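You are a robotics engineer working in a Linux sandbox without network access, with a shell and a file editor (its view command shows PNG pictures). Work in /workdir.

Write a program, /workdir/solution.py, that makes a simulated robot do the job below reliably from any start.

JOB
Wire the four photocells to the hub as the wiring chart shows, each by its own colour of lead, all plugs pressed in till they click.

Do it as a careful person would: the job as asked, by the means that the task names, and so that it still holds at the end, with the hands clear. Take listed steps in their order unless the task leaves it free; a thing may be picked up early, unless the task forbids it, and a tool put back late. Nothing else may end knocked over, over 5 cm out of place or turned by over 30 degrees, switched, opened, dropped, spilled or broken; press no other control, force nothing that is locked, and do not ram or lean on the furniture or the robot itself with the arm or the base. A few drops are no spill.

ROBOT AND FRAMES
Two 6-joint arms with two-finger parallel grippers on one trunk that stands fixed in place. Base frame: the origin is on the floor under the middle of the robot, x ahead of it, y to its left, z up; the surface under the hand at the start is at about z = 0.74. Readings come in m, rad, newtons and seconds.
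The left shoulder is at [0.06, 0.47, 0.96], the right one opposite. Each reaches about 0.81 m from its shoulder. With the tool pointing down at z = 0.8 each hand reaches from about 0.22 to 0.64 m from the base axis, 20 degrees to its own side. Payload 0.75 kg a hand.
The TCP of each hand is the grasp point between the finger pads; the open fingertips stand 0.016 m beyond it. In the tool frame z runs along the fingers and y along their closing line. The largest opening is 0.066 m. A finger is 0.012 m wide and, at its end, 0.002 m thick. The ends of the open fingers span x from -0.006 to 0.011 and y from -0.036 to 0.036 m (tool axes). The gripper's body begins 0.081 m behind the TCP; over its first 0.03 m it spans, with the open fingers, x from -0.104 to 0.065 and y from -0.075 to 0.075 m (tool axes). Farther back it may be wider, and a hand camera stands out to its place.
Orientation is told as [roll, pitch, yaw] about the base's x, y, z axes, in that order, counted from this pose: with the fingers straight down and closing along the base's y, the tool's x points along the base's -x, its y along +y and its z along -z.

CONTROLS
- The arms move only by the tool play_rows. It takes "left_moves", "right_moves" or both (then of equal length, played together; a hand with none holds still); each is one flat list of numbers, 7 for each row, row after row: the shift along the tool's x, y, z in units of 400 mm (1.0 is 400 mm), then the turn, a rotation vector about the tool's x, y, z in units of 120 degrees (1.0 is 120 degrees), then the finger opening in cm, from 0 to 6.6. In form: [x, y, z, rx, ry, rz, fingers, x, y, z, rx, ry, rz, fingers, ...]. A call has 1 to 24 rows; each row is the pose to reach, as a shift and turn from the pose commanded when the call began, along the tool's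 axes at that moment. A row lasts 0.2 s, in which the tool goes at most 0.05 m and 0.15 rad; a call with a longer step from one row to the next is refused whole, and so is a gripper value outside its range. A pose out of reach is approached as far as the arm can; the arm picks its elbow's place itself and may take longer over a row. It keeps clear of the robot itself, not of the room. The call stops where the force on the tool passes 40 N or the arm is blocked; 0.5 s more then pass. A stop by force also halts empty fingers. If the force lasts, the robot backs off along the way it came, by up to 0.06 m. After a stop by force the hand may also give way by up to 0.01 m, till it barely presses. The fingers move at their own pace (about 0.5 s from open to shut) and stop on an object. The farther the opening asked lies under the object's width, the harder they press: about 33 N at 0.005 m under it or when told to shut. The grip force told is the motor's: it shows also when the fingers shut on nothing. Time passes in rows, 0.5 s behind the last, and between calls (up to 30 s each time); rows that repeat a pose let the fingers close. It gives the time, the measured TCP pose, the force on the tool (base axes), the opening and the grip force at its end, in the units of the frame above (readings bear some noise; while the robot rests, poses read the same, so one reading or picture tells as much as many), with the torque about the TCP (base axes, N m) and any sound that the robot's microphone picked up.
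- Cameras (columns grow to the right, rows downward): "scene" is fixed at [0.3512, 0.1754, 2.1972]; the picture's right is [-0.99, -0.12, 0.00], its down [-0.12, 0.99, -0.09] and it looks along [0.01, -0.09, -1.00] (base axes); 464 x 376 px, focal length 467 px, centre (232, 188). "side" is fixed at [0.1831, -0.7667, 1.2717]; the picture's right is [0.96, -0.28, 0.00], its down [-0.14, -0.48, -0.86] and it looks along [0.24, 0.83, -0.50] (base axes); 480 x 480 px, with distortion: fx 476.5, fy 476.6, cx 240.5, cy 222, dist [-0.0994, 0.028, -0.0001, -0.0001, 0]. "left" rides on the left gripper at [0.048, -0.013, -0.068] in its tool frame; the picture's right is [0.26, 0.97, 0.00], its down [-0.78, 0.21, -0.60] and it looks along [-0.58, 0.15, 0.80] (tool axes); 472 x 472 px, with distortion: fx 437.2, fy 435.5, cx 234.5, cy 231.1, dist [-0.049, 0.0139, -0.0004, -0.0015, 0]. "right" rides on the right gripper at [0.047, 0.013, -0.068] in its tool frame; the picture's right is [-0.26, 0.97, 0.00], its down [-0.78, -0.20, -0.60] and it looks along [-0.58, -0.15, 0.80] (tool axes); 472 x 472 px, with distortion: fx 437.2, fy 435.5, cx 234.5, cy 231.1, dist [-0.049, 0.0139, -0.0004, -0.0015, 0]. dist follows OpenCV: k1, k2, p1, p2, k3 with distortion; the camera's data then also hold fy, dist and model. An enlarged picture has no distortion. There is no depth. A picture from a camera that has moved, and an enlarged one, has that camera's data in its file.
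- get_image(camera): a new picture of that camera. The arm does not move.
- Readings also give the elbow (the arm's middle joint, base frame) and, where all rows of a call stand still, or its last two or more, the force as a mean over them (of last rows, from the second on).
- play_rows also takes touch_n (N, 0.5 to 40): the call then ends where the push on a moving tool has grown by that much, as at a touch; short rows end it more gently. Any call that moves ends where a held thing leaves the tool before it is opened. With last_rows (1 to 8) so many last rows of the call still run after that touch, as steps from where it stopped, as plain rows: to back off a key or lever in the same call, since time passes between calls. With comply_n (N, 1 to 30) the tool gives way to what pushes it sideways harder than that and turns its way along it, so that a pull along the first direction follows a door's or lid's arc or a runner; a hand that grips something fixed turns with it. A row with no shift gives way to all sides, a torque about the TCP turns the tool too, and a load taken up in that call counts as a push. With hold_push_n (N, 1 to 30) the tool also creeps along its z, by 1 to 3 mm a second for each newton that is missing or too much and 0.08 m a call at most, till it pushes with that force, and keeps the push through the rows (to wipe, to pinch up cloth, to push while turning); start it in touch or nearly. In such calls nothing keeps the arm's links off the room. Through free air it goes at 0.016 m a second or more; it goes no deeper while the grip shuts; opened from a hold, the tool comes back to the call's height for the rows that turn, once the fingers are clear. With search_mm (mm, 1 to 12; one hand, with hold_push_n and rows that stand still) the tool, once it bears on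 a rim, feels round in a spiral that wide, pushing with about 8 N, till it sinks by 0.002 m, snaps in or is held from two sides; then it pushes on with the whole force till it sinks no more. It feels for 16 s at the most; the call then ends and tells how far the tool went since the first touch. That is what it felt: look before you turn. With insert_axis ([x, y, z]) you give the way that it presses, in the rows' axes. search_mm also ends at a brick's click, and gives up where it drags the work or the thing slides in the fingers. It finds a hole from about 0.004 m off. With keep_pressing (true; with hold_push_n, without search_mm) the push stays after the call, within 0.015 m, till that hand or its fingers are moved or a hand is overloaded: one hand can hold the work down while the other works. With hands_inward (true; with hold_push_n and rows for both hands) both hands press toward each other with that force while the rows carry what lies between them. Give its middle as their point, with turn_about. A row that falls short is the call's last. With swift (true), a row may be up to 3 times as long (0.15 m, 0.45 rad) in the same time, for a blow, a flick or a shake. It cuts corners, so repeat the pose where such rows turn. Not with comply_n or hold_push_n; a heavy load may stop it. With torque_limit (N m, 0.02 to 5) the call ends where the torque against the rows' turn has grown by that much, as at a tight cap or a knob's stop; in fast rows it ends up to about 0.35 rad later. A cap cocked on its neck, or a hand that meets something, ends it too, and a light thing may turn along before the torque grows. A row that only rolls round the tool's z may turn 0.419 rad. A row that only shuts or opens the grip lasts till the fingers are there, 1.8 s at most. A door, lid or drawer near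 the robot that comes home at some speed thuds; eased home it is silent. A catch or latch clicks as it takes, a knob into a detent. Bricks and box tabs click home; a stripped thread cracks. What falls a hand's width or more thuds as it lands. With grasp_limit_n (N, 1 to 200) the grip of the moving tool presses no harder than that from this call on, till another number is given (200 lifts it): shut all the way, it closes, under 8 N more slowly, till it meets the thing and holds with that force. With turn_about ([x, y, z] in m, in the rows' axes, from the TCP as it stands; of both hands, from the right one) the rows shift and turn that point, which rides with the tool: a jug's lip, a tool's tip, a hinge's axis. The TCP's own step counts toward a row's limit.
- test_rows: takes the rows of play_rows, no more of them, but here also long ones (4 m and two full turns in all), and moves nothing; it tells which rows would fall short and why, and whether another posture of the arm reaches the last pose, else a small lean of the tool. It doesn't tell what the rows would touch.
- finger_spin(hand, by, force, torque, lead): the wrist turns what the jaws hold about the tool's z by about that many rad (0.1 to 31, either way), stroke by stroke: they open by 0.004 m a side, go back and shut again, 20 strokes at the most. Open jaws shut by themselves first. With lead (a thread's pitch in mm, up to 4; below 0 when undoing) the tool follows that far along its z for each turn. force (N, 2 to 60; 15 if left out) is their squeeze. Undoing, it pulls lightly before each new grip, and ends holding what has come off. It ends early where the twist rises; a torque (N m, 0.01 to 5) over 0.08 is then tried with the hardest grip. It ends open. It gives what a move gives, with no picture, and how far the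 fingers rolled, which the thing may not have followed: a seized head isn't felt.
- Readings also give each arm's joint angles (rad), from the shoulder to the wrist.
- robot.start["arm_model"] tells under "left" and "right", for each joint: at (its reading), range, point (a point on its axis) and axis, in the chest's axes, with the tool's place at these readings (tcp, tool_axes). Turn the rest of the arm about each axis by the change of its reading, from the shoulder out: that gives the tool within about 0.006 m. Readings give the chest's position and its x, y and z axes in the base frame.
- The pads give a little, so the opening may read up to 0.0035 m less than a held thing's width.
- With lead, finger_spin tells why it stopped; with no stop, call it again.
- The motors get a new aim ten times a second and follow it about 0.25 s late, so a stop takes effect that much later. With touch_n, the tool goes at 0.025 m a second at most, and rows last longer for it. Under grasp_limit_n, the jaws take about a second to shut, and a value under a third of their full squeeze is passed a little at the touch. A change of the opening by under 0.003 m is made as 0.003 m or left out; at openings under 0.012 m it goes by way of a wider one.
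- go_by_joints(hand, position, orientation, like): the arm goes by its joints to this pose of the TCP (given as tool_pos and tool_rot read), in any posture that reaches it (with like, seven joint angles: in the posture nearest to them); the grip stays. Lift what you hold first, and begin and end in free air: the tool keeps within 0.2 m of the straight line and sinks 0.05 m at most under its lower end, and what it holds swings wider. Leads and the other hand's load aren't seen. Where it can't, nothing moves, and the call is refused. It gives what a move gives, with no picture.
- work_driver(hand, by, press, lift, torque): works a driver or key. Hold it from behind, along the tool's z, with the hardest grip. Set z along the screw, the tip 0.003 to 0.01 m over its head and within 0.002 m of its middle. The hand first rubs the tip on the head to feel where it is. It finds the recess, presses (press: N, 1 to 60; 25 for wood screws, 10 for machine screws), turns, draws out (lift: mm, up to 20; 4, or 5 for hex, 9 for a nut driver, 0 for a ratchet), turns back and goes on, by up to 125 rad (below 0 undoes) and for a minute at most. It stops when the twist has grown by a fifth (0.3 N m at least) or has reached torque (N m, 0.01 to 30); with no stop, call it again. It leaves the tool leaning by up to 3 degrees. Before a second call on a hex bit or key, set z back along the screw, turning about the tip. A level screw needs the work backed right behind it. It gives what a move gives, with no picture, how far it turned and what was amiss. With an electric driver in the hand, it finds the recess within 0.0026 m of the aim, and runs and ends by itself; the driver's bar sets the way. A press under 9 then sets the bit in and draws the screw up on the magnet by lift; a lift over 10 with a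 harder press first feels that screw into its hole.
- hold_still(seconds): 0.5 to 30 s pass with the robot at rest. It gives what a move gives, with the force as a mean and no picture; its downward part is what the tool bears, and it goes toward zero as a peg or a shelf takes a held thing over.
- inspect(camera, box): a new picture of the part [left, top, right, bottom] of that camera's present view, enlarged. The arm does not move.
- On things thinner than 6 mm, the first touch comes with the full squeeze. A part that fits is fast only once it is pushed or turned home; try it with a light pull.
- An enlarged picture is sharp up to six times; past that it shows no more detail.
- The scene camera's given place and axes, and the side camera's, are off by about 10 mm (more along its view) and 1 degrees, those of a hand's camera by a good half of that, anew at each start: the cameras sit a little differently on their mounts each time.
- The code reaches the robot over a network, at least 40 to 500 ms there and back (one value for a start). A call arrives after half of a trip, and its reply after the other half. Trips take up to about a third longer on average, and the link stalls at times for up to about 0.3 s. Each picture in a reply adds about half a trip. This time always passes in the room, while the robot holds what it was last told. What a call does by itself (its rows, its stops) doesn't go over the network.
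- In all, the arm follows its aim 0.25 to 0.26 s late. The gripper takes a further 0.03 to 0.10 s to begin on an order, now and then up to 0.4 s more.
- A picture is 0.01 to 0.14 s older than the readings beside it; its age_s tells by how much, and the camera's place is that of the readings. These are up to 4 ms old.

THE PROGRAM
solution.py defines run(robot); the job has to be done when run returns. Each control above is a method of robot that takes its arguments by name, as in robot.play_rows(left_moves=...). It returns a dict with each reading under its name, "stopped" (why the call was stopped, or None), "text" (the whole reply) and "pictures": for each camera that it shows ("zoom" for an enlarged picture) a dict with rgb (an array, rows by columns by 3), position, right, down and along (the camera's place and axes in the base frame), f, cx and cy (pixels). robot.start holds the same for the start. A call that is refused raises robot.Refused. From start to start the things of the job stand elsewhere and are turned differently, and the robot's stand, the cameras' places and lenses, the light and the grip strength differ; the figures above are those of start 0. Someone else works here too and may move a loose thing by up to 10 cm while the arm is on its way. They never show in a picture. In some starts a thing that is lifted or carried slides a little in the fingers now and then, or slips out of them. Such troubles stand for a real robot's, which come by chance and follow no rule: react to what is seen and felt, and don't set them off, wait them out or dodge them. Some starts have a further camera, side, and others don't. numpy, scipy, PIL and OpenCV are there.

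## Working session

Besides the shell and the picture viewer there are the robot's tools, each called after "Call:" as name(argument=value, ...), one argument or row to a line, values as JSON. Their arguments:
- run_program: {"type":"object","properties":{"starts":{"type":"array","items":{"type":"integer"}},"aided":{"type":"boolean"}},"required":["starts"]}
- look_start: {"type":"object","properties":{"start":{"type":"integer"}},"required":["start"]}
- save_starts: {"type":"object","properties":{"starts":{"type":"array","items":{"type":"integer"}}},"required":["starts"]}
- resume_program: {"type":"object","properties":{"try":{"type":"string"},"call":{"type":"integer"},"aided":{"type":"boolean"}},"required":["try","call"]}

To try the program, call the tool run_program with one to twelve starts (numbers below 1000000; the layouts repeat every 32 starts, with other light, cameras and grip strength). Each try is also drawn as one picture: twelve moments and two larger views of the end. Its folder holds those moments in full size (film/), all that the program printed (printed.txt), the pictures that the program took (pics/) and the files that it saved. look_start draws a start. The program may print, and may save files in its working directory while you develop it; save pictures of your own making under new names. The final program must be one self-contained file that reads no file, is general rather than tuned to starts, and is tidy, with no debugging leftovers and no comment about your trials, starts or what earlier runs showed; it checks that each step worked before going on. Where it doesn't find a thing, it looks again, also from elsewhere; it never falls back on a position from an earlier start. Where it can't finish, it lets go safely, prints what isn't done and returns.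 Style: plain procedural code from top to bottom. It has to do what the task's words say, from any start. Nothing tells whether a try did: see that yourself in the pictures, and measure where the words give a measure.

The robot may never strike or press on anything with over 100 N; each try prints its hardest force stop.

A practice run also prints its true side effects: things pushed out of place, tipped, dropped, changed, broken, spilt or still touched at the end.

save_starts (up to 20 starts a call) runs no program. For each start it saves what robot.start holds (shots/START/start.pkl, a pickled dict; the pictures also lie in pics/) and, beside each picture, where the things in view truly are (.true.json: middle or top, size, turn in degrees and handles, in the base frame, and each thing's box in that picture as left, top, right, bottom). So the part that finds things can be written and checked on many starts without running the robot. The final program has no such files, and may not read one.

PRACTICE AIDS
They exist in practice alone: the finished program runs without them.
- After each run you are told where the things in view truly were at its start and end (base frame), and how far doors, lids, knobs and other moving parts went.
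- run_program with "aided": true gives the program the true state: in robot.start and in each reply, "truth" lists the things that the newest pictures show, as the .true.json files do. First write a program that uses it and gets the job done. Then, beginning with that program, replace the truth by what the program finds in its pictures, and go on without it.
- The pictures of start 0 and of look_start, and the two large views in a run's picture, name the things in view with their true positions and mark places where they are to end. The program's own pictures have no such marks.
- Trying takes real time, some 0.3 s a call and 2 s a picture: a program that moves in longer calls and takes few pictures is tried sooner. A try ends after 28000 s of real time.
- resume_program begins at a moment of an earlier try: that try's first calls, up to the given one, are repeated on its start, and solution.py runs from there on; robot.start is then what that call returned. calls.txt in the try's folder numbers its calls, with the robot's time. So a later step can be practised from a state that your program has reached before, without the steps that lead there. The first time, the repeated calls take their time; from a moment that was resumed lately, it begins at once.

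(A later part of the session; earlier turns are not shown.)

```bash
cd /workdir && cat src/60_survey.py src/65_room.py
```

```text
# ---------------------------------------------------------------- getting to know the bench

OPEN, EMPTY = 0.066, 0.0003  # the widest opening, and the most that fingers read when shut on nothing


def park_pose(hand):
    return pose(aim(0, np.pi / 2), [0.27, 0.57 * SIDE[hand], 1.0])


def begin(robot):
    known.robot, known.last = robot, robot.start
    known.opening = {hand: OPEN for hand in SIDE}
    known.offsets = {hand: np.zeros(6) for hand in SIDE}
    known.wound = {hand: np.zeros(6) for hand in SIDE}
    known.balance = {name: grey_balance(picture["rgb"]) for name, picture in robot.start["pictures"].items()}
    known.finger_mount, known.sightings, known.calibration = {}, [], np.zeros(28)
    known.lens = {name: as_view(picture) for name, picture in robot.start["pictures"].items()}
    known.scene_error, known.chart, known.seated, known.sounds = pose(), None, {}, Counter()
    known.grip, known.held = {hand: None for hand in SIDE}, {}
    known.tried, known.failures = {colour: [] for colour in COLOURS}, Counter()


def find_mounts():
    """Park the hands, and find each hand's camera from how it sees the open fingers on the way."""
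    views = {hand: [as_view(known.robot.start["pictures"][hand])] for hand in SIDE}
    nominal = {hand: inverse(read_tool(hand)) @ views[hand][0]["pose"] for hand in SIDE}
    for shift in ([0.1, 0, 0], [0.05, 0, -0.08], [0, 0, 0]):
        glide({hand: shifted(park_pose(hand), shift) for hand in SIDE})
        for hand in SIDE:
            views[hand].append(as_view(take(hand)))
    for hand in SIDE:
        known.finger_mount[hand], share = fit_mount(views[hand], nominal[hand], width(hand))
        if share < 0.5:
            raise Trouble(f"the {hand} camera does not show its fingers")
    known.mount = dict(known.finger_mount)


def find_rig():
    """Find roughly where the rig stands, with the scene camera or else with a hand's."""
    middle = np.array([0.37, 0, PLATE_Z])
    for camera in ("scene", *SIDE):
        if camera == "scene":
            view = scene_view(middle + [0.05, 0, 0], 0.75)
        else:
            move(camera, pose(aim(-0.3 * SIDE[camera], 1.75), [0.26, 0.1 * SIDE[camera], 1.1]))
            view = hand_view(camera)
            move(camera, park_pose(camera))
        rig, share = rig_from_above(view, pose(p=middle), 0.25)
        log("rig", camera, rig[:3, 3], share)  #D
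        if share > 0.3:
            known.rig = known.rig_guess = pose(about_z(turn_of(rig[:3, :3])[2]), [*rig[:2, 3], PLATE_Z])
            return
    raise Trouble("the rig is not in view")


def align_scene():
    """Correct the scene camera's pose by where it shows the rig."""
    view = scene_view(apply(known.rig, [0.05, 0, 0]), 0.45)
    rig, _ = rig_from_above(view, known.rig, 0.07)
    rig, share = fit_outline(view, rig_outline_for(view), rig, [0.01, 0.01, 0.02, 0.01, 0.01, 0.05], (3, 2, 2))
    log("scene", rig[:3, 3] - known.rig[:3, 3], share)  #D
    if share > 0.4:
        known.scene_error = known.rig @ inverse(rig)
        known.scene["pose"] = known.scene_error @ known.scene["pose"]


def sight_rig(hand, wide=False):
    """Look at the rig with a hand's camera and improve the calibration. Tells whether it was seen."""
    view = hand_view(hand)
    T, share = rig_from_near(view, known.rig, wide)
    if share < 0.5:
        return False
    note_sighting(hand, view, T)
    calibrate()
    return True


def survey_rig(hand):
    """Look at the rig from several postures, which shows the errors of the arm's readings."""
    seen = 0
    for heading, dip, back, up in ((0.3, 1.57, 0.15, 0.22), (0.9, 1.57, 0.08, 0.19), (1.2, 0.9, 0.2, 0.15),
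                                   (0.8, 1.1, 0.16, 0.15), (0.2, 0.9, 0.15, 0.14), (0.1, 1.2, 0.1, 0.2)):
        heading *= -SIDE[hand]
        T = pose(aim(heading, dip), apply(known.rig, [0.05, 0, up]) - about_z(heading) @ [back, 0, 0])
        glide({hand: T})
        rest()
        seen += sight_rig(hand, wide=seen < 2)
    glide({hand: park_pose(hand)})
    if seen < 3:
        raise Trouble(f"the {hand} camera does not find the rig")


def survey():
    find_mounts()
    picture = take("scene")
    known.balance["scene"] = grey_balance(picture["rgb"])
    known.scene = as_view(picture, known.balance["scene"])
    find_rig()
    for hand in SIDE:
        survey_rig(hand)
    align_scene()


def read_chart():
    """Look at the chart till its whole wiring is read. Returns, for each colour, its photocell and port."""
    colours = {}
    for hand, sideways in [(hand, y) for y in (0, 0.12, -0.12, 0.24, -0.24) for hand in SIDE]:
        middle = apply(known.rig, [0.3, 0, 0]) if known.chart is None else apply(known.chart, [0.15, 0, 0])
        place = apply(known.rig, [-0.1, 0, 0.15]) + [0, 0.3 * (middle[1] - known.rig[1, 3]), 0]
        heading = np.arctan2(middle[1] + sideways - place[1], middle[0] - place[0])
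        T = pose(aim(heading - 0.15 * SIDE[hand], 0.95), place)
        if ease(hand, T, OPEN) < 0:
            continue
        move(hand, T)
        view = hand_view(hand)
        chart, share = find_chart(view)
        move(hand, park_pose(hand))
        if share > 0.6:
            known.chart = chart
            colours.update(drawn_colours(view, chart))
        if wiring_from(colours):
            return wiring_from(colours)
    raise Trouble("the chart can't be read")


# ---------------------------------------------------------------- room for the hand

def box_points(low, high, spacing=0.012):
    return grid(*[np.linspace(a, b, int((b - a) / spacing) + 2) for a, b in zip(low, high)])


# The gripper without its fingers, in the tool frame: rail, motor and wrist, bracket.
GRIPPER = np.r_[box_points([-0.026, -0.075, -0.111], [0.026, 0.075, -0.081]),
                box_points([-0.03, -0.035, -0.22], [0.03, 0.035, -0.111], 0.025),
                box_points([-0.1045, -0.021, -0.115], [-0.03, 0.021, -0.0957], 0.015)]
BRACKET = np.array([-0.1045, 0, -0.0957])
CAMERA_BODY = box_points([-0.012, -0.012, -0.022], [0.012, 0.012, 0])

# Hub, photocells with their rail, and plate, as boxes in the rig's frame.
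RIG_BOXES = [([-0.034, -0.125, 0], [0.015, 0.125, 0.027]), ([-0.008, -0.103, 0], [0.008, 0.103, 0.038]),
             ([0.098, -0.15, 0], [0.158, 0.15, 0.05]), ([-0.048, -0.154, -0.008], [0.16, 0.154, 0])] + [
    ([x - 0.009, y - 0.009, 0], [x + 0.009, y + 0.009, z]) for x, y, z in CELLS]
PLATFORM = ([-0.5, -0.7, 0.77], [0.187, 0.7, 0.832])


def hand_points(hand, opening):
    """Points all over a hand, in the tool frame."""
    fingers = [[x, s * (opening / 2 + 0.002 + 0.446 * min(back, 0.05) * out), 0.016 - back]
               for back in np.arange(0, 0.09, 0.01) for s in (1, -1) for out in (0, 1)
               for x in (-0.002 - 0.351 * back, 0.008 + 0.2 * back)]
    return np.r_[GRIPPER, apply(known.mount[hand], CAMERA_BODY), fingers]


def box_distance(points, low, high):
    beyond = np.maximum(low - points, points - high)
    return np.min(np.linalg.norm(np.maximum(beyond, 0), axis=-1) + np.minimum(beyond.max(-1), 0))


def clearance_from_rig(points, plugged=()):
    boxes = RIG_BOXES + [(SOCKETS[name] - [0.006, 0.006, 0], SOCKETS[name] + [0.006, 0.006, 0.048]) for name in plugged]
    on_rig = apply(inverse(known.rig), points)
    return min(box_distance(on_rig, *box) for box in boxes)


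def clearance(points, plugged=()):
    """The least distance of points from the rig, the plugs in it, the chart and the robot's platform."""
    gaps = [clearance_from_rig(points, plugged), box_distance(points, *PLATFORM)]
    if known.chart is not None:
        gaps.append(box_distance(apply(inverse(known.chart), points), *CHART_BOX))
    return min(gaps)


def over_rig(hand):
    """Whether a hand's fingers are over the rig or close beside it."""
    return clearance_from_rig(tool(hand)[None, :3, 3] * [1, 1, 0] + PLATE_Z * UP) < 0.08


def hands_gap(poses):
    """The least distance between the two hands at these poses."""
    left, right = [apply(poses[hand], hand_points(hand, known.opening[hand])) for hand in SIDE]
    return KDTree(left).query(right)[0].min()


def ease(hand, T, opening, plugged=()):
    """How well a pose suits the arm and the room: below 0 it won't do, 1 is ample."""
    margin = -strain(hand, T) / 0.35
    if margin < 0:
        return margin
    return min(margin, 1, (clearance(apply(T, hand_points(hand, opening)), plugged) - 0.003) / 0.012)


# ---------------------------------------------------------------- poses for taking and plugging

FINGERTIPS = np.array([[-0.002, 0, 0.016], [0.008, 0, 0.016]])
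HANDOVER = np.array([0.32, 0, 0.975])
PRESSES = (4, 8, 11, 14, 17, 20, 22, 24, 26)  # newtons; under more, a plug slides in the fingers

# A lead is held by a plug, by its neck (the cord just behind a plug) or anywhere on its cord.
# For each: how far behind the place's middle, how far past it the fingertips reach, and the fingers' lean.
GRIPS = {"plug": (0.004, 0.008, np.radians(38.5)), "neck": (0, 0.012, np.radians(15)), "cord": (0, 0.012, np.radians(15))}
# The leans that may be used on the table, the best first.
LEANS = {"plug": np.radians([34, 28]), "neck": np.radians([15, 0, 30]), "cord": np.radians([15, 0, 30])}


def grasp_pose(place, axis, R, depth):
    """The tool pose with axes R in which the fingertips reach that deep past a place on a plug or cord."""
    inward = unit(R[:, 2] - (R[:, 2] @ axis) * axis)
    corner = max(FINGERTIPS @ R.T, key=lambda c: c @ inward)
    return pose(R, place + depth * inward - corner)


def is_raised(place):
    return place[2, 3] > PLATE_Z


def lying_grasp(place, grip, lean):
    """The tool pose for a lying plug or cord, with the camera on the side to which its z points."""
    axis = place[:3, 2]
    R = aim(np.arctan2(-axis[1], -axis[0]), np.pi / 2 + lean)
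    depth = min(0.008, clearance_from_rig(place[None, :3, 3])) if is_raised(place) else place[2, 3] - TABLE_Z
    return grasp_pose(place[:3, 3] - GRIPS[grip][0] * axis, axis, R, depth)


def neck_over(plug):
    """Where the cord runs upright over a hanging plug; a kink, from which a plug hangs askew, is to lie below."""
    askew = np.clip((angle_between(plug[:3, 2], -UP) - 0.2) / 0.4, 0, 1)
    return frame_along(-UP, plug[:3, 3] + (NECK + 0.03 * askew) * UP - 0.02 * plug[:3, 2] * [1, 1, 0])


def hanging_grasp(place, heading, grip):
    """The tool pose for a plug or a neck whose z points more or less down."""
    behind, depth, lean = GRIPS[grip]
    axis = place[:3, 2]
    R = swing(-UP, axis) @ aim(heading, lean)
    R = R @ about_y(min(0, np.radians(56) + np.arcsin(R[2, 2])))
    if -np.arcsin(R[2, 2]) > np.radians(41):  # the bracket would meet the cord: let it pass beside it
        forward, left, _ = about_z(np.arctan2(R[1, 2], R[0, 2])).T
        aside = R @ BRACKET @ left
        R = turn(-np.copysign(max(0, 0.038 - abs(aside)), aside) / 0.14 * forward) @ R
    return grasp_pose(place[:3, 3] - behind * axis, axis, R, depth)


USUAL_HOLD = inverse(hanging_grasp(frame_along(-UP), 0, "plug")) @ frame_along(-UP)


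def upright_pose(held, tip, heading):
    """The tool pose in which the held plug points down with its tip at a place."""
    R = aim(heading, np.pi / 2 - np.arctan2(held[0, 2], held[2, 2]))
    R = swing(R @ held[:3, 2], -UP) @ R
    return pose(R, tip - R @ apply(held, PLUG_TIP * UP))


def best_heading(hand, rate, inward=0.6):
    """The heading that rates best, with a liking for one turned that far inward, and its rating."""
    rated = [(heading, rate(heading)) for heading in np.radians(np.arange(-110, 111, 5))]
    return max(rated, key=lambda r: r[1] - 0.2 * abs(r[0] + inward * SIDE[hand]))


def room_to_press(hand, held, home, opening, plugged):
    """How well a pose suits pressing the held plug home (as ease tells).

    To press, the arm is asked well past that pose, and it won't be asked into the robot's own platform.
    """
    q = joints_for(hand, home) - known.offsets[hand]
    asked = tool_at(hand, q + PRESSES[-1] * per_newton(hand, q, apply(held, PLUG_TIP * UP)))
    return min(ease(hand, home, opening, plugged),
               0.5 + box_distance(apply(asked, hand_points(hand, opening)), *PLATFORM) / 0.025)


def plug_in_heading(hand, socket, held, plugged):
    """The best heading for pressing a held plug into a socket, with the camera clear of cords, and its rating."""
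    def rate(heading):
        home = upright_pose(held, socket_place(socket) - 0.01 * UP, heading)
        camera = apply(home, line_of_sight[0])
        return min(room_to_press(hand, held, home, 0.024, plugged), -strain(hand, shifted(home, 0.1 * UP)) / 0.25,
                   clearance(apply(home, line_of_sight), plugged) / 0.012,
                   (joints_for(hand, home)[2] - 0.8) / 0.6,  # a stretched arm presses askew
                   *[0.3 + 7 * np.hypot(*(camera - socket_place(name))[:2]) for name in plugged])

    line_of_sight = np.linspace(known.mount[hand][:3, 3], apply(held, -0.01 * UP), 12)[:-3]
    return best_heading(hand, rate)


def carrying_pose(hand, place):
    """The tool pose in which a hand holds a lead out at a place for the other hand."""
    def at(heading):
        return pose(aim(heading, GRIPS["neck"][2]), place)

    bearing = abs(np.arctan2(*(place - shoulder(hand))[1::-1]))
    return at(best_heading(hand, lambda h: min(1, -strain(hand, at(h)) / 0.35), max(1.2, bearing + 0.35))[0])


def escort_pose(hand, plugging, lean):
    """The pose for the hand that holds one end while the other hand, at a pose, holds the other end's plug.

    It keeps ahead of that hand, lean off the vertical, so that the cord can't catch behind the gripper.
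    """
    plug, heading = apply(plugging, known.held[other(hand)][:3, 3]), np.arctan2(*plugging[1::-1, 2])
    poses = {aside: carrying_pose(hand, plug + 0.28 * about_z(heading + aside * SIDE[hand]) @ about_y(lean) @ UP)
             for aside in np.radians([0, 20, 40, 60, 80])}
    wish = np.clip(np.radians(60) + heading * -SIDE[hand], 0.3, 1.0)
    return poses[max(poses, key=lambda aside: min(0.6, ease(hand, poses[aside], 0)) - 0.3 * abs(aside - wish))]
```

```bash
cd /workdir && cat src/70_steps.py
```

```text
# ---------------------------------------------------------------- taking hold of leads

ABOVE_CORDS = 1.06  # a cord that is plugged in at both ends can't be lifted higher
SHEDDING = [(0.12, 0, 0), (-0.06, 0, 1.2), (0.04, 0.09, 0.3), (0.04, -0.09, 0.3)]  # ahead, left, dip


def rise(hand, z):
    """Go straight up to a height. Over the rig the hand feels its way, and shakes off a cord that holds it back."""
    def goal():
        return shifted(tool(hand), (z - tool(hand)[2, 3]) * UP)

    if tool(hand)[2, 3] > z - 0.03:
        return
    if not (known.seated and over_rig(hand)):
        move(hand, goal())
    elif not feel_toward(hand, goal()):
        camera, heading = known.mount[hand][:3, 3], np.arctan2(*tool(hand)[1::-1, 2])
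        slack = apply(tool(hand), camera) - 0.03 * UP
        for ahead, left, dip in SHEDDING:
            R = aim(heading, dip)
            T = pose(R, slack + about_z(heading) @ [ahead, left, 0] - R @ camera)
            if ease(hand, T, known.opening[hand], known.seated) > 0:
                move_by(hand, (slack - apply(tool(hand), camera)) * UP, 0.01)
                feel_toward(hand, T)
                z = max(z, tool(hand)[2, 3] + 0.08)
                if feel_toward(hand, goal()):
                    return
        raise Trouble(f"a cord holds the {hand} hand back")


def backed_off(T, back, up=0.0):
    return shifted(T, up * UP - back * T[:3, 2])


def park(hand):
    rise(hand, ABOVE_CORDS if over_rig(hand) else 0.98)
    known.opening[hand] = OPEN
    move(hand, park_pose(hand))


def let_go(hand, opening=0.03):
    """Open the fingers and draw them off the lead: back, or straight up where they are low among the cords."""
    known.grip[hand] = None
    set_fingers(hand, opening)
    if over_rig(hand) and tool(hand)[2, 3] < 0.93:
        rise(hand, ABOVE_CORDS)
    else:
        move(hand, backed_off(tool(hand), 0.07), 0.02)


def check_grip(hand):
    """Make sure that a hand still has what it took."""
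    log("grip", hand, known.grip[hand], 1e3 * width(hand), known.last[hand + "_grip_force"])  #D
    if known.grip[hand] and width(hand) < EMPTY:
        known.grip[hand] = None
        raise Trouble(f"the {hand} hand has lost the lead")
    if known.grip[hand] and width(hand) > 0.0145:
        known.grip[hand] = None
        raise Trouble(f"the {hand} hand has caught more than one lead's end")
    if known.grip[hand] == "plug" and width(hand) < 0.009:
        known.grip[hand] = "cord"
        raise Trouble(f"the {hand} hand holds the cord instead of the plug")


def note_grip(hand, thing, grip):
    """Note how a hand has shut on a plug or cord, which the fingers bring to the middle between them."""
    seen = inverse(tool(hand)) @ thing
    known.grip[hand] = grip
    known.held[hand] = frame_along(seen[:3, 2] * [1, 0, 1], seen[:3, 3] * [1, 0, 1])
    check_grip(hand)


def close_on(hand, thing, grip):
    set_fingers(hand, 0)
    note_grip(hand, thing, grip)


def places_to_hold(view, colour):
    """(grip, frame, how good) for the places at which a lead that lies in a view could be held."""
    plugs = [T for T in lying_plugs(view, colour) if clearance(T[None, :3, 3]) > 0.01]
    cords = [T for T in lying_cords(view, colour) if clearance(T[None, :3, 3]) > 0.004]
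    necks = [neck_of(view, colour, plug, cords) for plug in plugs]
    places = [("plug", T, 1 if uncrowded(view, colour, T[None, :3, 3], T[None, :3, 2], BESIDE_PLUG)[0] else -1)
              for T in plugs] + [("neck", T, 1) for T in necks if T is not None]
    for T in cords[::3]:
        from_end = min([np.linalg.norm(T[:3, 3] - plug[:3, 3]) for plug in plugs], default=0.1)
        places += [("cord", frame_along(s * T[:3, 2], T[:3, 3]), -4 * from_end) for s in (1, -1)]
    return places


def places_on_rig(colour):
    """The same for a lead that has fallen on the rig, which the hands look at from all round."""
    above, views = scene_view(apply(known.rig, [0.05, 0, 0]), 0.55), []
    for hand in SIDE:
        for heading, dip in ((0.1, 1.4), (0.5, 1.85), (0.8, 1.57), (1.3, 1.57)):
            R = aim(-heading * SIDE[hand], dip)
            T = pose(R, apply(known.rig, [0.05, 0.05 * SIDE[hand], 0.04]) - R @ apply(known.mount[hand], 0.38 * UP))
            if ease(hand, T, OPEN) > 0:
                move(hand, T)
                views.append(hand_view(hand))
        park(hand)
    VIEWS.append([above] + views)  #D
    return [("cord", frame_along(s * T[:3, 2], T[:3, 3]), -abs(T[2, 2]))
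            for T in raised_cords(above, views, colour) for s in (1, -1)]


def ways_to_pick(places, wanted):
    """The ways to pick a lead up at some places; wanted tells what each (hand, grip) is worth."""
    ways = []
    for grip, place, merit in places:
        for hand in SIDE:
            for lean in LEANS[grip] if (hand, grip) in wanted else []:
                grasp = lying_grasp(place, grip, lean)
                room = min(ease(hand, shifted(grasp, 0.008 * is_raised(place) * UP), 0.026, known.seated),
                           -strain(hand, shifted(grasp, 0.1 * UP)) / 0.2)
                if room > 0.1:
                    rating = min(room, 0.6) + merit + wanted[hand, grip] - abs(lean - LEANS[grip][0])
                    ways.append(SimpleNamespace(rating=rating, hand=hand, grip=grip, place=place, grasp=grasp))
                if room > 0.6:
                    break
    return ways


def table_views():
    return [scene_view(np.array([0.4, y, TABLE_Z]), 0.55) for y in (0.42, 0, -0.42)]


def find_lead(colour, wanted):
    """The best way to pick up a lead, or None. The scene camera looks first, then the hands' cameras."""
    def fresh_ways(places):
        return [way for way in ways_to_pick(places, wanted) if 2 > sum(
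            np.linalg.norm(way.grasp[:3, 3] - place) < 0.03 for place in known.tried[colour])]

    ways = [way for view in table_views() for way in fresh_ways(places_to_hold(view, colour))]
    if not ways and any(grip == "cord" for _, grip in wanted):
        ways = fresh_ways(places_on_rig(colour))
    for hand in SIDE:
        if not ways:
            for x, y in ((0.36, 0.55), (0.22, 0.55), (0.22, 0.3), (0.36, 0.3), (0.24, 0.06)):
                move(hand, pose(aim(-0.3 * SIDE[hand], 1.85), [x, y * SIDE[hand], 1.0]))
                ways += fresh_ways(places_to_hold(hand_view(hand), colour))
            park(hand)
    return max(ways, key=lambda way: way.rating, default=None)


def look_closer(colour, planned, wanted):
    """The way to pick a lead off the table, near a planned one, as the hand's own camera shows it."""
    hand = planned.hand
    above = shifted(planned.grasp, 0.04 * planned.place[:3, 2] * (planned.grip != "plug") + 0.09 * UP)
    move(hand, shifted(above, 0.1 * UP))
    move(hand, above)
    ways = ways_to_pick(places_to_hold(hand_view(hand), colour), {key: wanted[key] for key in wanted if key[0] == hand})
    if not ways:
        raise Trouble(f"the {colour} lead is no longer where it was")
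    return max(ways, key=lambda way: way.rating - 5 * np.linalg.norm(way.place[:3, 2:] - planned.place[:3, 2:]))


def pick_up(colour, way, wanted):
    """Take a lying lead and lift it."""
    hand = way.hand
    known.tried[colour].append(way.grasp[:3, 3])
    log("pick", hand, way.grip, way.place[:3, 3], way.place[:3, 2], way.rating)  #D
    known.opening[hand] = OPEN
    if is_raised(way.place):
        move(hand, shifted(way.grasp, (0.99 - way.grasp[2, 3]) * UP))
        set_fingers(hand, 0.022)
    else:
        way = look_closer(colour, way, wanted)
    log("pick", hand, way.grip, way.place[:3, 3], way.place[:3, 2], way.rating)  #D
    known.opening[hand] = 0.028 if way.grip == "plug" else 0.022
    move(hand, shifted(way.grasp, 0.07 * UP))
    settle(hand, shifted(way.grasp, 0.016 * UP), 0.002, 3)
    for depth in (0, 0.002):
        move(hand, shifted(way.grasp, -depth * UP), 0.005)
        log("pick error", tool(hand)[:3, 3] - way.grasp[:3, 3], known.last[hand + "_ft_force"])  #D
    snap(hand, tag="to pick")  #D
    close_on(hand, way.place, way.grip)
    move_by(hand, 0.06 * UP, 0.015)
    snap(hand, tag="picked")  #D
    rise(hand, 0.96)
    check_grip(hand)


def lift_off_rig(hand):
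    """Over a rig with cords on it, lift a lead all the way before it is carried off: it may lie under them."""
    rise(hand, 0.96)
    if known.seated and over_rig(hand) and tool(hand)[2, 3] < 1.2:
        move(hand, carrying_pose(hand, np.minimum(tool(hand)[:3, 3], [0.4, 1, 2])))
        rise(hand, 1.28)


def lift_alone(holder, colour):
    """Hold a lead high over the table, and jerk it till the other hand sees no second lead hang on it."""
    hand, place = other(holder), np.array([0.35, 0.33 * SIDE[holder], 1.34])
    loose = set(COLOURS) - {colour, *known.seated.values()}
    if not loose:
        return
    lift_off_rig(holder)
    carry(holder, carrying_pose(holder, np.array([0.35, tool(holder)[1, 3], place[2]])))
    for _ in range(4):
        views = []
        for ahead in (0.07, 0):
            carry(holder, carrying_pose(holder, place + [ahead, 0, 0]))
            settle(hand, pose(aim(1.35 * SIDE[holder], 0.63), [0.3, 0.1 * SIDE[hand], 1.07]), 0.007)
            views.append(hand_view(hand))
        check_grip(holder)
        if not any(has_moved(views, name) for name in sorted(loose)):
            return
        move_by(holder, -0.16 * UP)
        jerk = pose(p=0.14 * tool(holder)[2, :3])
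        play({holder: [jerk, jerk, pose(), pose()] * 6}, swift=True)
        log("JERKED", tool(holder)[:3, 3])  #D
    park(hand)
    lay_down(holder)
    raise Trouble(f"another lead hangs on the {colour} one")


def room_to_take(hand, plug, heading, holding):
    """How well a hand can take a plug that hangs under the other hand at a pose (as ease tells)."""
    grasp = hanging_grasp(plug, heading, "plug")
    return min(hands_gap({hand: grasp, other(hand): holding}) / 0.025,
               *[ease(hand, backed_off(grasp, back), OPEN, known.seated) for back in (0, 0.1)])


def wait_for_plug(hand, plug, reach, holding):
    """Put an empty hand where it sees all within reach of an expected plug. Returns its heading."""
    known.opening[hand] = OPEN
    heading, _ = best_heading(hand, lambda h: room_to_take(hand, plug, h, holding))
    rise(hand, 0.95)
    move(hand, shifted(hanging_grasp(plug, heading, "plug"), 0.02 * UP - (0.06 + reach) * about_z(heading)[:, 0]))
    return heading


def still_plug(hand, colour, guess, reach, within):
    """Watch the plug that hangs within reach of a guess till it is still. Returns its pose, or None."""
    seen = []
    for look in range(14):
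        rest(0.6)
        check_grip(other(hand))
        plug = hanging_plug(hand_view(hand), colour, guess, reach)
        if plug is not None:
            seen.append(plug)
        if len(seen) > 1 and np.linalg.norm(seen[-1][:3, 3] - seen[-2][:3, 3]) < within:
            return seen[-1]
        if look > 2 * len(seen) + 1:
            break
    return None


def take_hanging(hand, colour, plug, heading, grip):
    """Close in on a hanging plug, looking again on the way, and take it or its neck."""
    holding = tool(other(hand))
    if grip == "plug" and room_to_take(hand, plug, heading, holding) < 0.2:
        heading = wait_for_plug(hand, plug, 0.04, holding)
        log("new heading", np.degrees(heading), room_to_take(hand, plug, heading, holding))  #D
    forward = about_z(heading)[:, 0]
    known.opening[hand] = 0.046
    for back in (0.05, 0.025, 0.025):
        facing = plug if grip == "plug" else frame_along(-UP, plug[:3, 3])
        settle(hand, shifted(hanging_grasp(facing, heading, "plug"), -back * forward), 0.003, 2)
        before, plug = plug, still_plug(hand, colour, plug, 0.035, 0.0025)
        if plug is None:
            raise Trouble(f"the hanging {colour} plug is out of sight")
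        if back < 0.03 and np.linalg.norm(plug[:3, 3] - before[:3, 3]) < 0.005:
            break
    log("drop", known.grip[other(hand)], tool(other(hand))[:3, 3] - plug[:3, 3])  #D
    place = plug if grip == "plug" else neck_over(plug)
    for askew in (1, 0.6, 0.25):  # where room is short, the hand follows less of the plug's slant
        grasp = hanging_grasp(frame_along(askew * place[:3, 2] - (1 - askew) * UP, place[:3, 3]), heading, grip)
        if ease(hand, grasp, 0.046, known.seated) > -0.4 and hands_gap({hand: grasp, other(hand): holding}) > 0.012:
            break
    else:
        raise Trouble(f"the {colour} plug hangs out of reach")
    if grip == "neck":  # a bent cord may run well to one side
        known.opening[hand] = OPEN
        move(hand, shifted(grasp, -0.03 * forward))
    for deeper in (0, 0.014, -0.012) if grip == "neck" else (0,):
        settle(hand, shifted(grasp, deeper * forward), 0.0015, 3)
        snap(hand, tag="to close")  #D
        log("gap", hands_gap({name: tool(name) for name in SIDE}))  #D
        opening, known.grip[hand] = known.opening[hand], "cord"
        set_fingers(hand, 0)
        if width(hand) > EMPTY:
            break
        known.grip[hand] = None
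        set_fingers(hand, opening)
    else:
        raise Trouble(f"the {hand} hand misses the hanging {colour} lead")
    note_grip(hand, plug, grip)


def turn_over(hand, place):
    """Bring a hand with a plug to a place with its camera on top, so that the cord leaves the plug downward.

    It rolls on its own side with the fingers down, where the cord can't wind round them.
    """
    inward = -np.pi / 2 * SIDE[hand]
    side, over = np.array([0.36, 0.36 * SIDE[hand], 1.19]), aim(inward + np.pi, np.pi + 0.26)
    for T in (carrying_pose(hand, side + 0.14 * UP), pose(aim(inward, 1.2), side),
              pose(aim(inward + np.pi, np.pi - 1.2), side), pose(over, side + 0.2 * UP), pose(over, place)):
        carry(hand, T)
        TAG[0] = "turn"; scene_view(tool(hand)[:3, 3] - 0.15 * UP, 0.6); TAG[0] = ""  #D


def straighten(holder):
    """Draw the kinks out of a lead that hangs by one plug. Tells whether it came taut.

    The other hand shuts around the cord, which runs free in the gap behind the fingertips, and strokes down it
    till the far plug pulls at the holder.
    """
    hand, top = other(holder), HANDOVER + 0.45 * UP
    park(hand)
    turn_over(holder, top)
    around = pose(aim(-np.pi / 2 * SIDE[hand], 0), top - [0, 0.028 * SIDE[hand], 0.09])
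    for back in (0.22, 0.09, 0):
        move(hand, backed_off(around, back), 0.03 if back else 0.012)
        rest(1); snap(hand, tag="around")  #D
    set_fingers(hand, 0)
    snap(hand, tag="caged")  #D
    log("caged", 1e3 * width(hand))  #D
    move(hand, shifted(around, -0.13 * UP), 0.012)
    move(holder, pose(swing(tool(holder)[:3, :3] @ known.held[holder][:3, 2], UP) @ tool(holder)[:3, :3], top))
    slack, taut = tool(holder)[2, 3], False
    while not taut and tool(hand)[2, 3] > top[2] - 0.45:
        move_by(hand, -0.012 * UP, 0.006)
        taut = tool(holder)[2, 3] < slack - 0.003
        log("comb", round(top[2] - tool(hand)[2, 3], 3), 1e3 * (slack - tool(holder)[2, 3]), 1e3 * width(hand), known.last[hand + "_ft_force"], known.last[holder + "_ft_force"])  #D
        snap(hand, tag="comb")  #D
    move_by(hand, 0.03 * UP, 0.01)
    let_go(hand, OPEN)
    check_grip(holder)
    return taut


def hang_out(hand, colour):
    """The other hand lifts the lead till its far plug hangs before this one.

    Returns the plug's pose, or None, and this hand's heading.
    """
    holder, expected = other(hand), frame_along(-UP, HANDOVER)
    drops = [0.31, 0.22, 0.38] if known.grip[holder] == "cord" else [0.365, 0.29, 0.2]
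    lift_off_rig(holder)
    carry(holder, carrying_pose(holder, np.array([0.33, tool(holder)[1, 3], HANDOVER[2] + drops[0]])))
    heading = wait_for_plug(hand, expected, 0.075, tool(holder))
    for drop in drops:
        carry(holder, carrying_pose(holder, HANDOVER + [-0.02, 0.03 * SIDE[holder], drop]))
        plug = still_plug(hand, colour, expected, 0.085, 0.006)
        if plug is not None:
            break
    return plug, heading


def take_far_end(hand, colour, grip):
    """Take the far end of the lead that the other hand holds; a kinked lead is straightened first."""
    holder = other(hand)
    plug, heading = hang_out(hand, colour)
    if known.grip[holder] == "plug" and (known.troubles or plug is None or angle_between(plug[:3, 2], -UP) > 0.45):
        straighten(holder)
        plug, heading = hang_out(hand, colour)
    if plug is None:
        park(hand)
        lay_down(holder)
        raise Trouble(f"no {colour} plug hangs in view")
    if known.grip[holder] == "neck" and tool(holder)[2, 3] - plug[2, 3] < 0.29:
        known.grip[holder] = "cord"
    take_hanging(hand, colour, plug, heading, grip)


def turn_to_offer(hand, plug, heading):
    """How the other hand is to turn so that the plug under it is upright and this hand has room to take it."""
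    now, upright = tool(other(hand)), turn_of(swing(plug[:3, 2], -UP))

    def rate(R):
        holding = pose(R @ now[:3, :3], now[:3, 3])
        turned = holding @ inverse(now) @ plug
        room = min(0.6, ease(other(hand), holding, 0, known.seated), room_to_take(hand, turned, heading, holding))
        return room - 0.7 * max(0.15, angle_between(turned[:3, 2], -UP)) - 0.1 * np.linalg.norm(turn_of(R))

    return max((about_z(yaw) @ turn(share * upright) for yaw in np.arange(-3, 4) * 0.2 for share in (0, 0.5, 1)),
               key=rate)


def take_near_end(hand, colour, socket):
    """Take the plug that hangs under the other hand, of a lead whose far end already sits in a socket.

    The cord is held out toward the robot, so that it leads away from both hands; after a trouble, more to one side.
    """
    holder, toward = other(hand), [0.2, 0.1 * SIDE[hand] * known.troubles, 0]
    place = socket_place(socket) * [1, 1, 0] + 0.18 * unit((toward - socket_place(socket)) * [1, 1, 0]) + HANDOVER[2] * UP
    neck = max(NECK, np.linalg.norm(known.held[holder][:3, 3]) - 0.015)
    expected, holding = frame_along(-UP, place), carrying_pose(holder, place + neck * UP)
    heading = wait_for_plug(hand, expected, 0.05, holding)
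    rise(holder, 1.0)
    move(holder, carrying_pose(holder, (socket_place(socket) + place) * [0.5, 0.5, 0] + 1.1 * UP))
    carry(holder, holding)
    for turns_left in (2, 1, 0):
        plug = still_plug(hand, colour, shifted(expected, 0.015 * UP), 0.075, 0.004)
        if plug is None:
            known.grip[holder] = "cord"
            raise Trouble(f"no {colour} plug hangs in view")
        R = turn_to_offer(hand, plug, heading)
        log("offer", np.degrees(heading), np.degrees(turn_of(R)).round(), room_to_take(hand, plug, heading, tool(holder)))  #D
        if not turns_left or np.allclose(R, np.eye(3)):
            break
        carry(holder, pose(R @ tool(holder)[:3, :3], tool(holder)[:3, 3]))
    take_hanging(hand, colour, plug, heading, "plug")


def put_below(hand):
    """Of two hands that hold a lead, bring this one below the other.

    They face each other all the way, so that the cord can't catch behind a gripper.
    """
    apart = tool(hand)[:3, 3] - tool(other(hand))[:3, 3]
    if apart[2] > 0:
        half = min(0.14, 0.45 * np.linalg.norm(apart))
        middle = HANDOVER + (0.375 - half) * UP
        for angle in np.radians([45, 90, 135, 160]):
            out = half * np.array([0, SIDE[hand] * np.sin(angle), np.cos(angle)])
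            glide({hand: carrying_pose(hand, middle + out), other(hand): carrying_pose(other(hand), middle - out)})
            TAG[0] = "swap"; scene_view(middle, 0.5); TAG[0] = ""  #D


def place_to_lay(hand, socket, pickers):
    """Where to lay the plug of a lead whose other end sits in a socket, so that one of the pickers can take it."""
    def rate(plug):
        laying = min(ease(hand, shifted(laying_pose(hand, plug), z * UP), 0.03, known.seated) for z in (0, 0.12))
        picking = max(ease(picker, lying_grasp(plug, "plug", LEANS["plug"][0]), 0.028, known.seated) for picker in pickers)
        away = plug[:3, 3] - socket_place(socket)
        return 3 * min(0.3, laying) + np.clip(picking, 0, 0.6) + 0.1 * plug[:3, 2] @ unit(away) - np.linalg.norm(away)

    span = np.arange(-0.24, 0.25, 0.04)
    spots = socket_place(socket) * [1, 1, 0] + grid(span, span, [LYING_Z])
    return max((frame_along(direction, spot) for spot in spots for direction in level_directions(8)
                if clearance(spot[None]) > 0.035 and np.linalg.norm(spot - socket_place(socket)) < 0.29), key=rate)


def laying_pose(hand, plug):
    """The tool pose in which the end that a hand holds is just above a lying plug's pose."""
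    grip = known.grip[hand]
    place = plug if grip == "plug" else shifted(plug, -NECK * plug[:3, 2])
    return shifted(lying_grasp(place, grip, LEANS[grip][0]), 0.012 * UP)


def lay_down(hand, socket=None, pickers=SIDE):
    """Lay a lead on the table: beside the rig if its other end sits in a socket, else on the hand's own side."""
    rise(hand, 0.98)
    if socket is None:
        plug = frame_along([-1, 0, 0], [0.3, 0.4 * SIDE[hand], LYING_Z])
        carry(hand, carrying_pose(hand, np.array([0.47, 0.4 * SIDE[hand], TABLE_Z + 0.42])))
    else:
        plug = place_to_lay(hand, socket, pickers)
        move(hand, shifted(laying_pose(hand, plug), 0.17 * UP), 0.02)
    log("lay", plug[:3, 3], plug[:3, 2])  #D
    for shift in (0.04 * plug[:3, 2] + 0.07 * UP, 0):  # the plug is drawn along, so that it comes to lie straight
        move(hand, shifted(laying_pose(hand, plug), shift), 0.02)
    known.grip[hand] = None
    set_fingers(hand, 0.03)
    park(hand)


def unplug(hand, colour, socket):
    """Pull a plug out of its socket again."""
    plugged = [name for name in known.seated if name != socket]
    plug = frame_along(-UP, socket_place(socket) + PLUG_FACE * UP)
    grasp = hanging_grasp(plug, plug_in_heading(hand, socket, USUAL_HOLD, plugged)[0], "plug")
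    known.opening[hand] = 0.026
    move(hand, backed_off(grasp, 0.05, 0.1))
    move(hand, backed_off(grasp, 0.04))
    move(hand, backed_off(grasp, 0.01), 0.01)
    settle(hand, grasp)
    close_on(hand, plug, "plug")
    known.grip[hand], pops = None, known.sounds["pop"]
    bear_on(hand, known.held[hand][:3, 3], -np.arange(8, 35, 2), lambda _: known.sounds["pop"] > pops)
    if known.sounds["pop"] == pops:
        raise Trouble(f"the {colour} plug does not come out of {socket}")
    known.grip[hand] = "plug"
    del known.seated[socket]
    move_by(hand, 0.03 * UP, 0.01)
```

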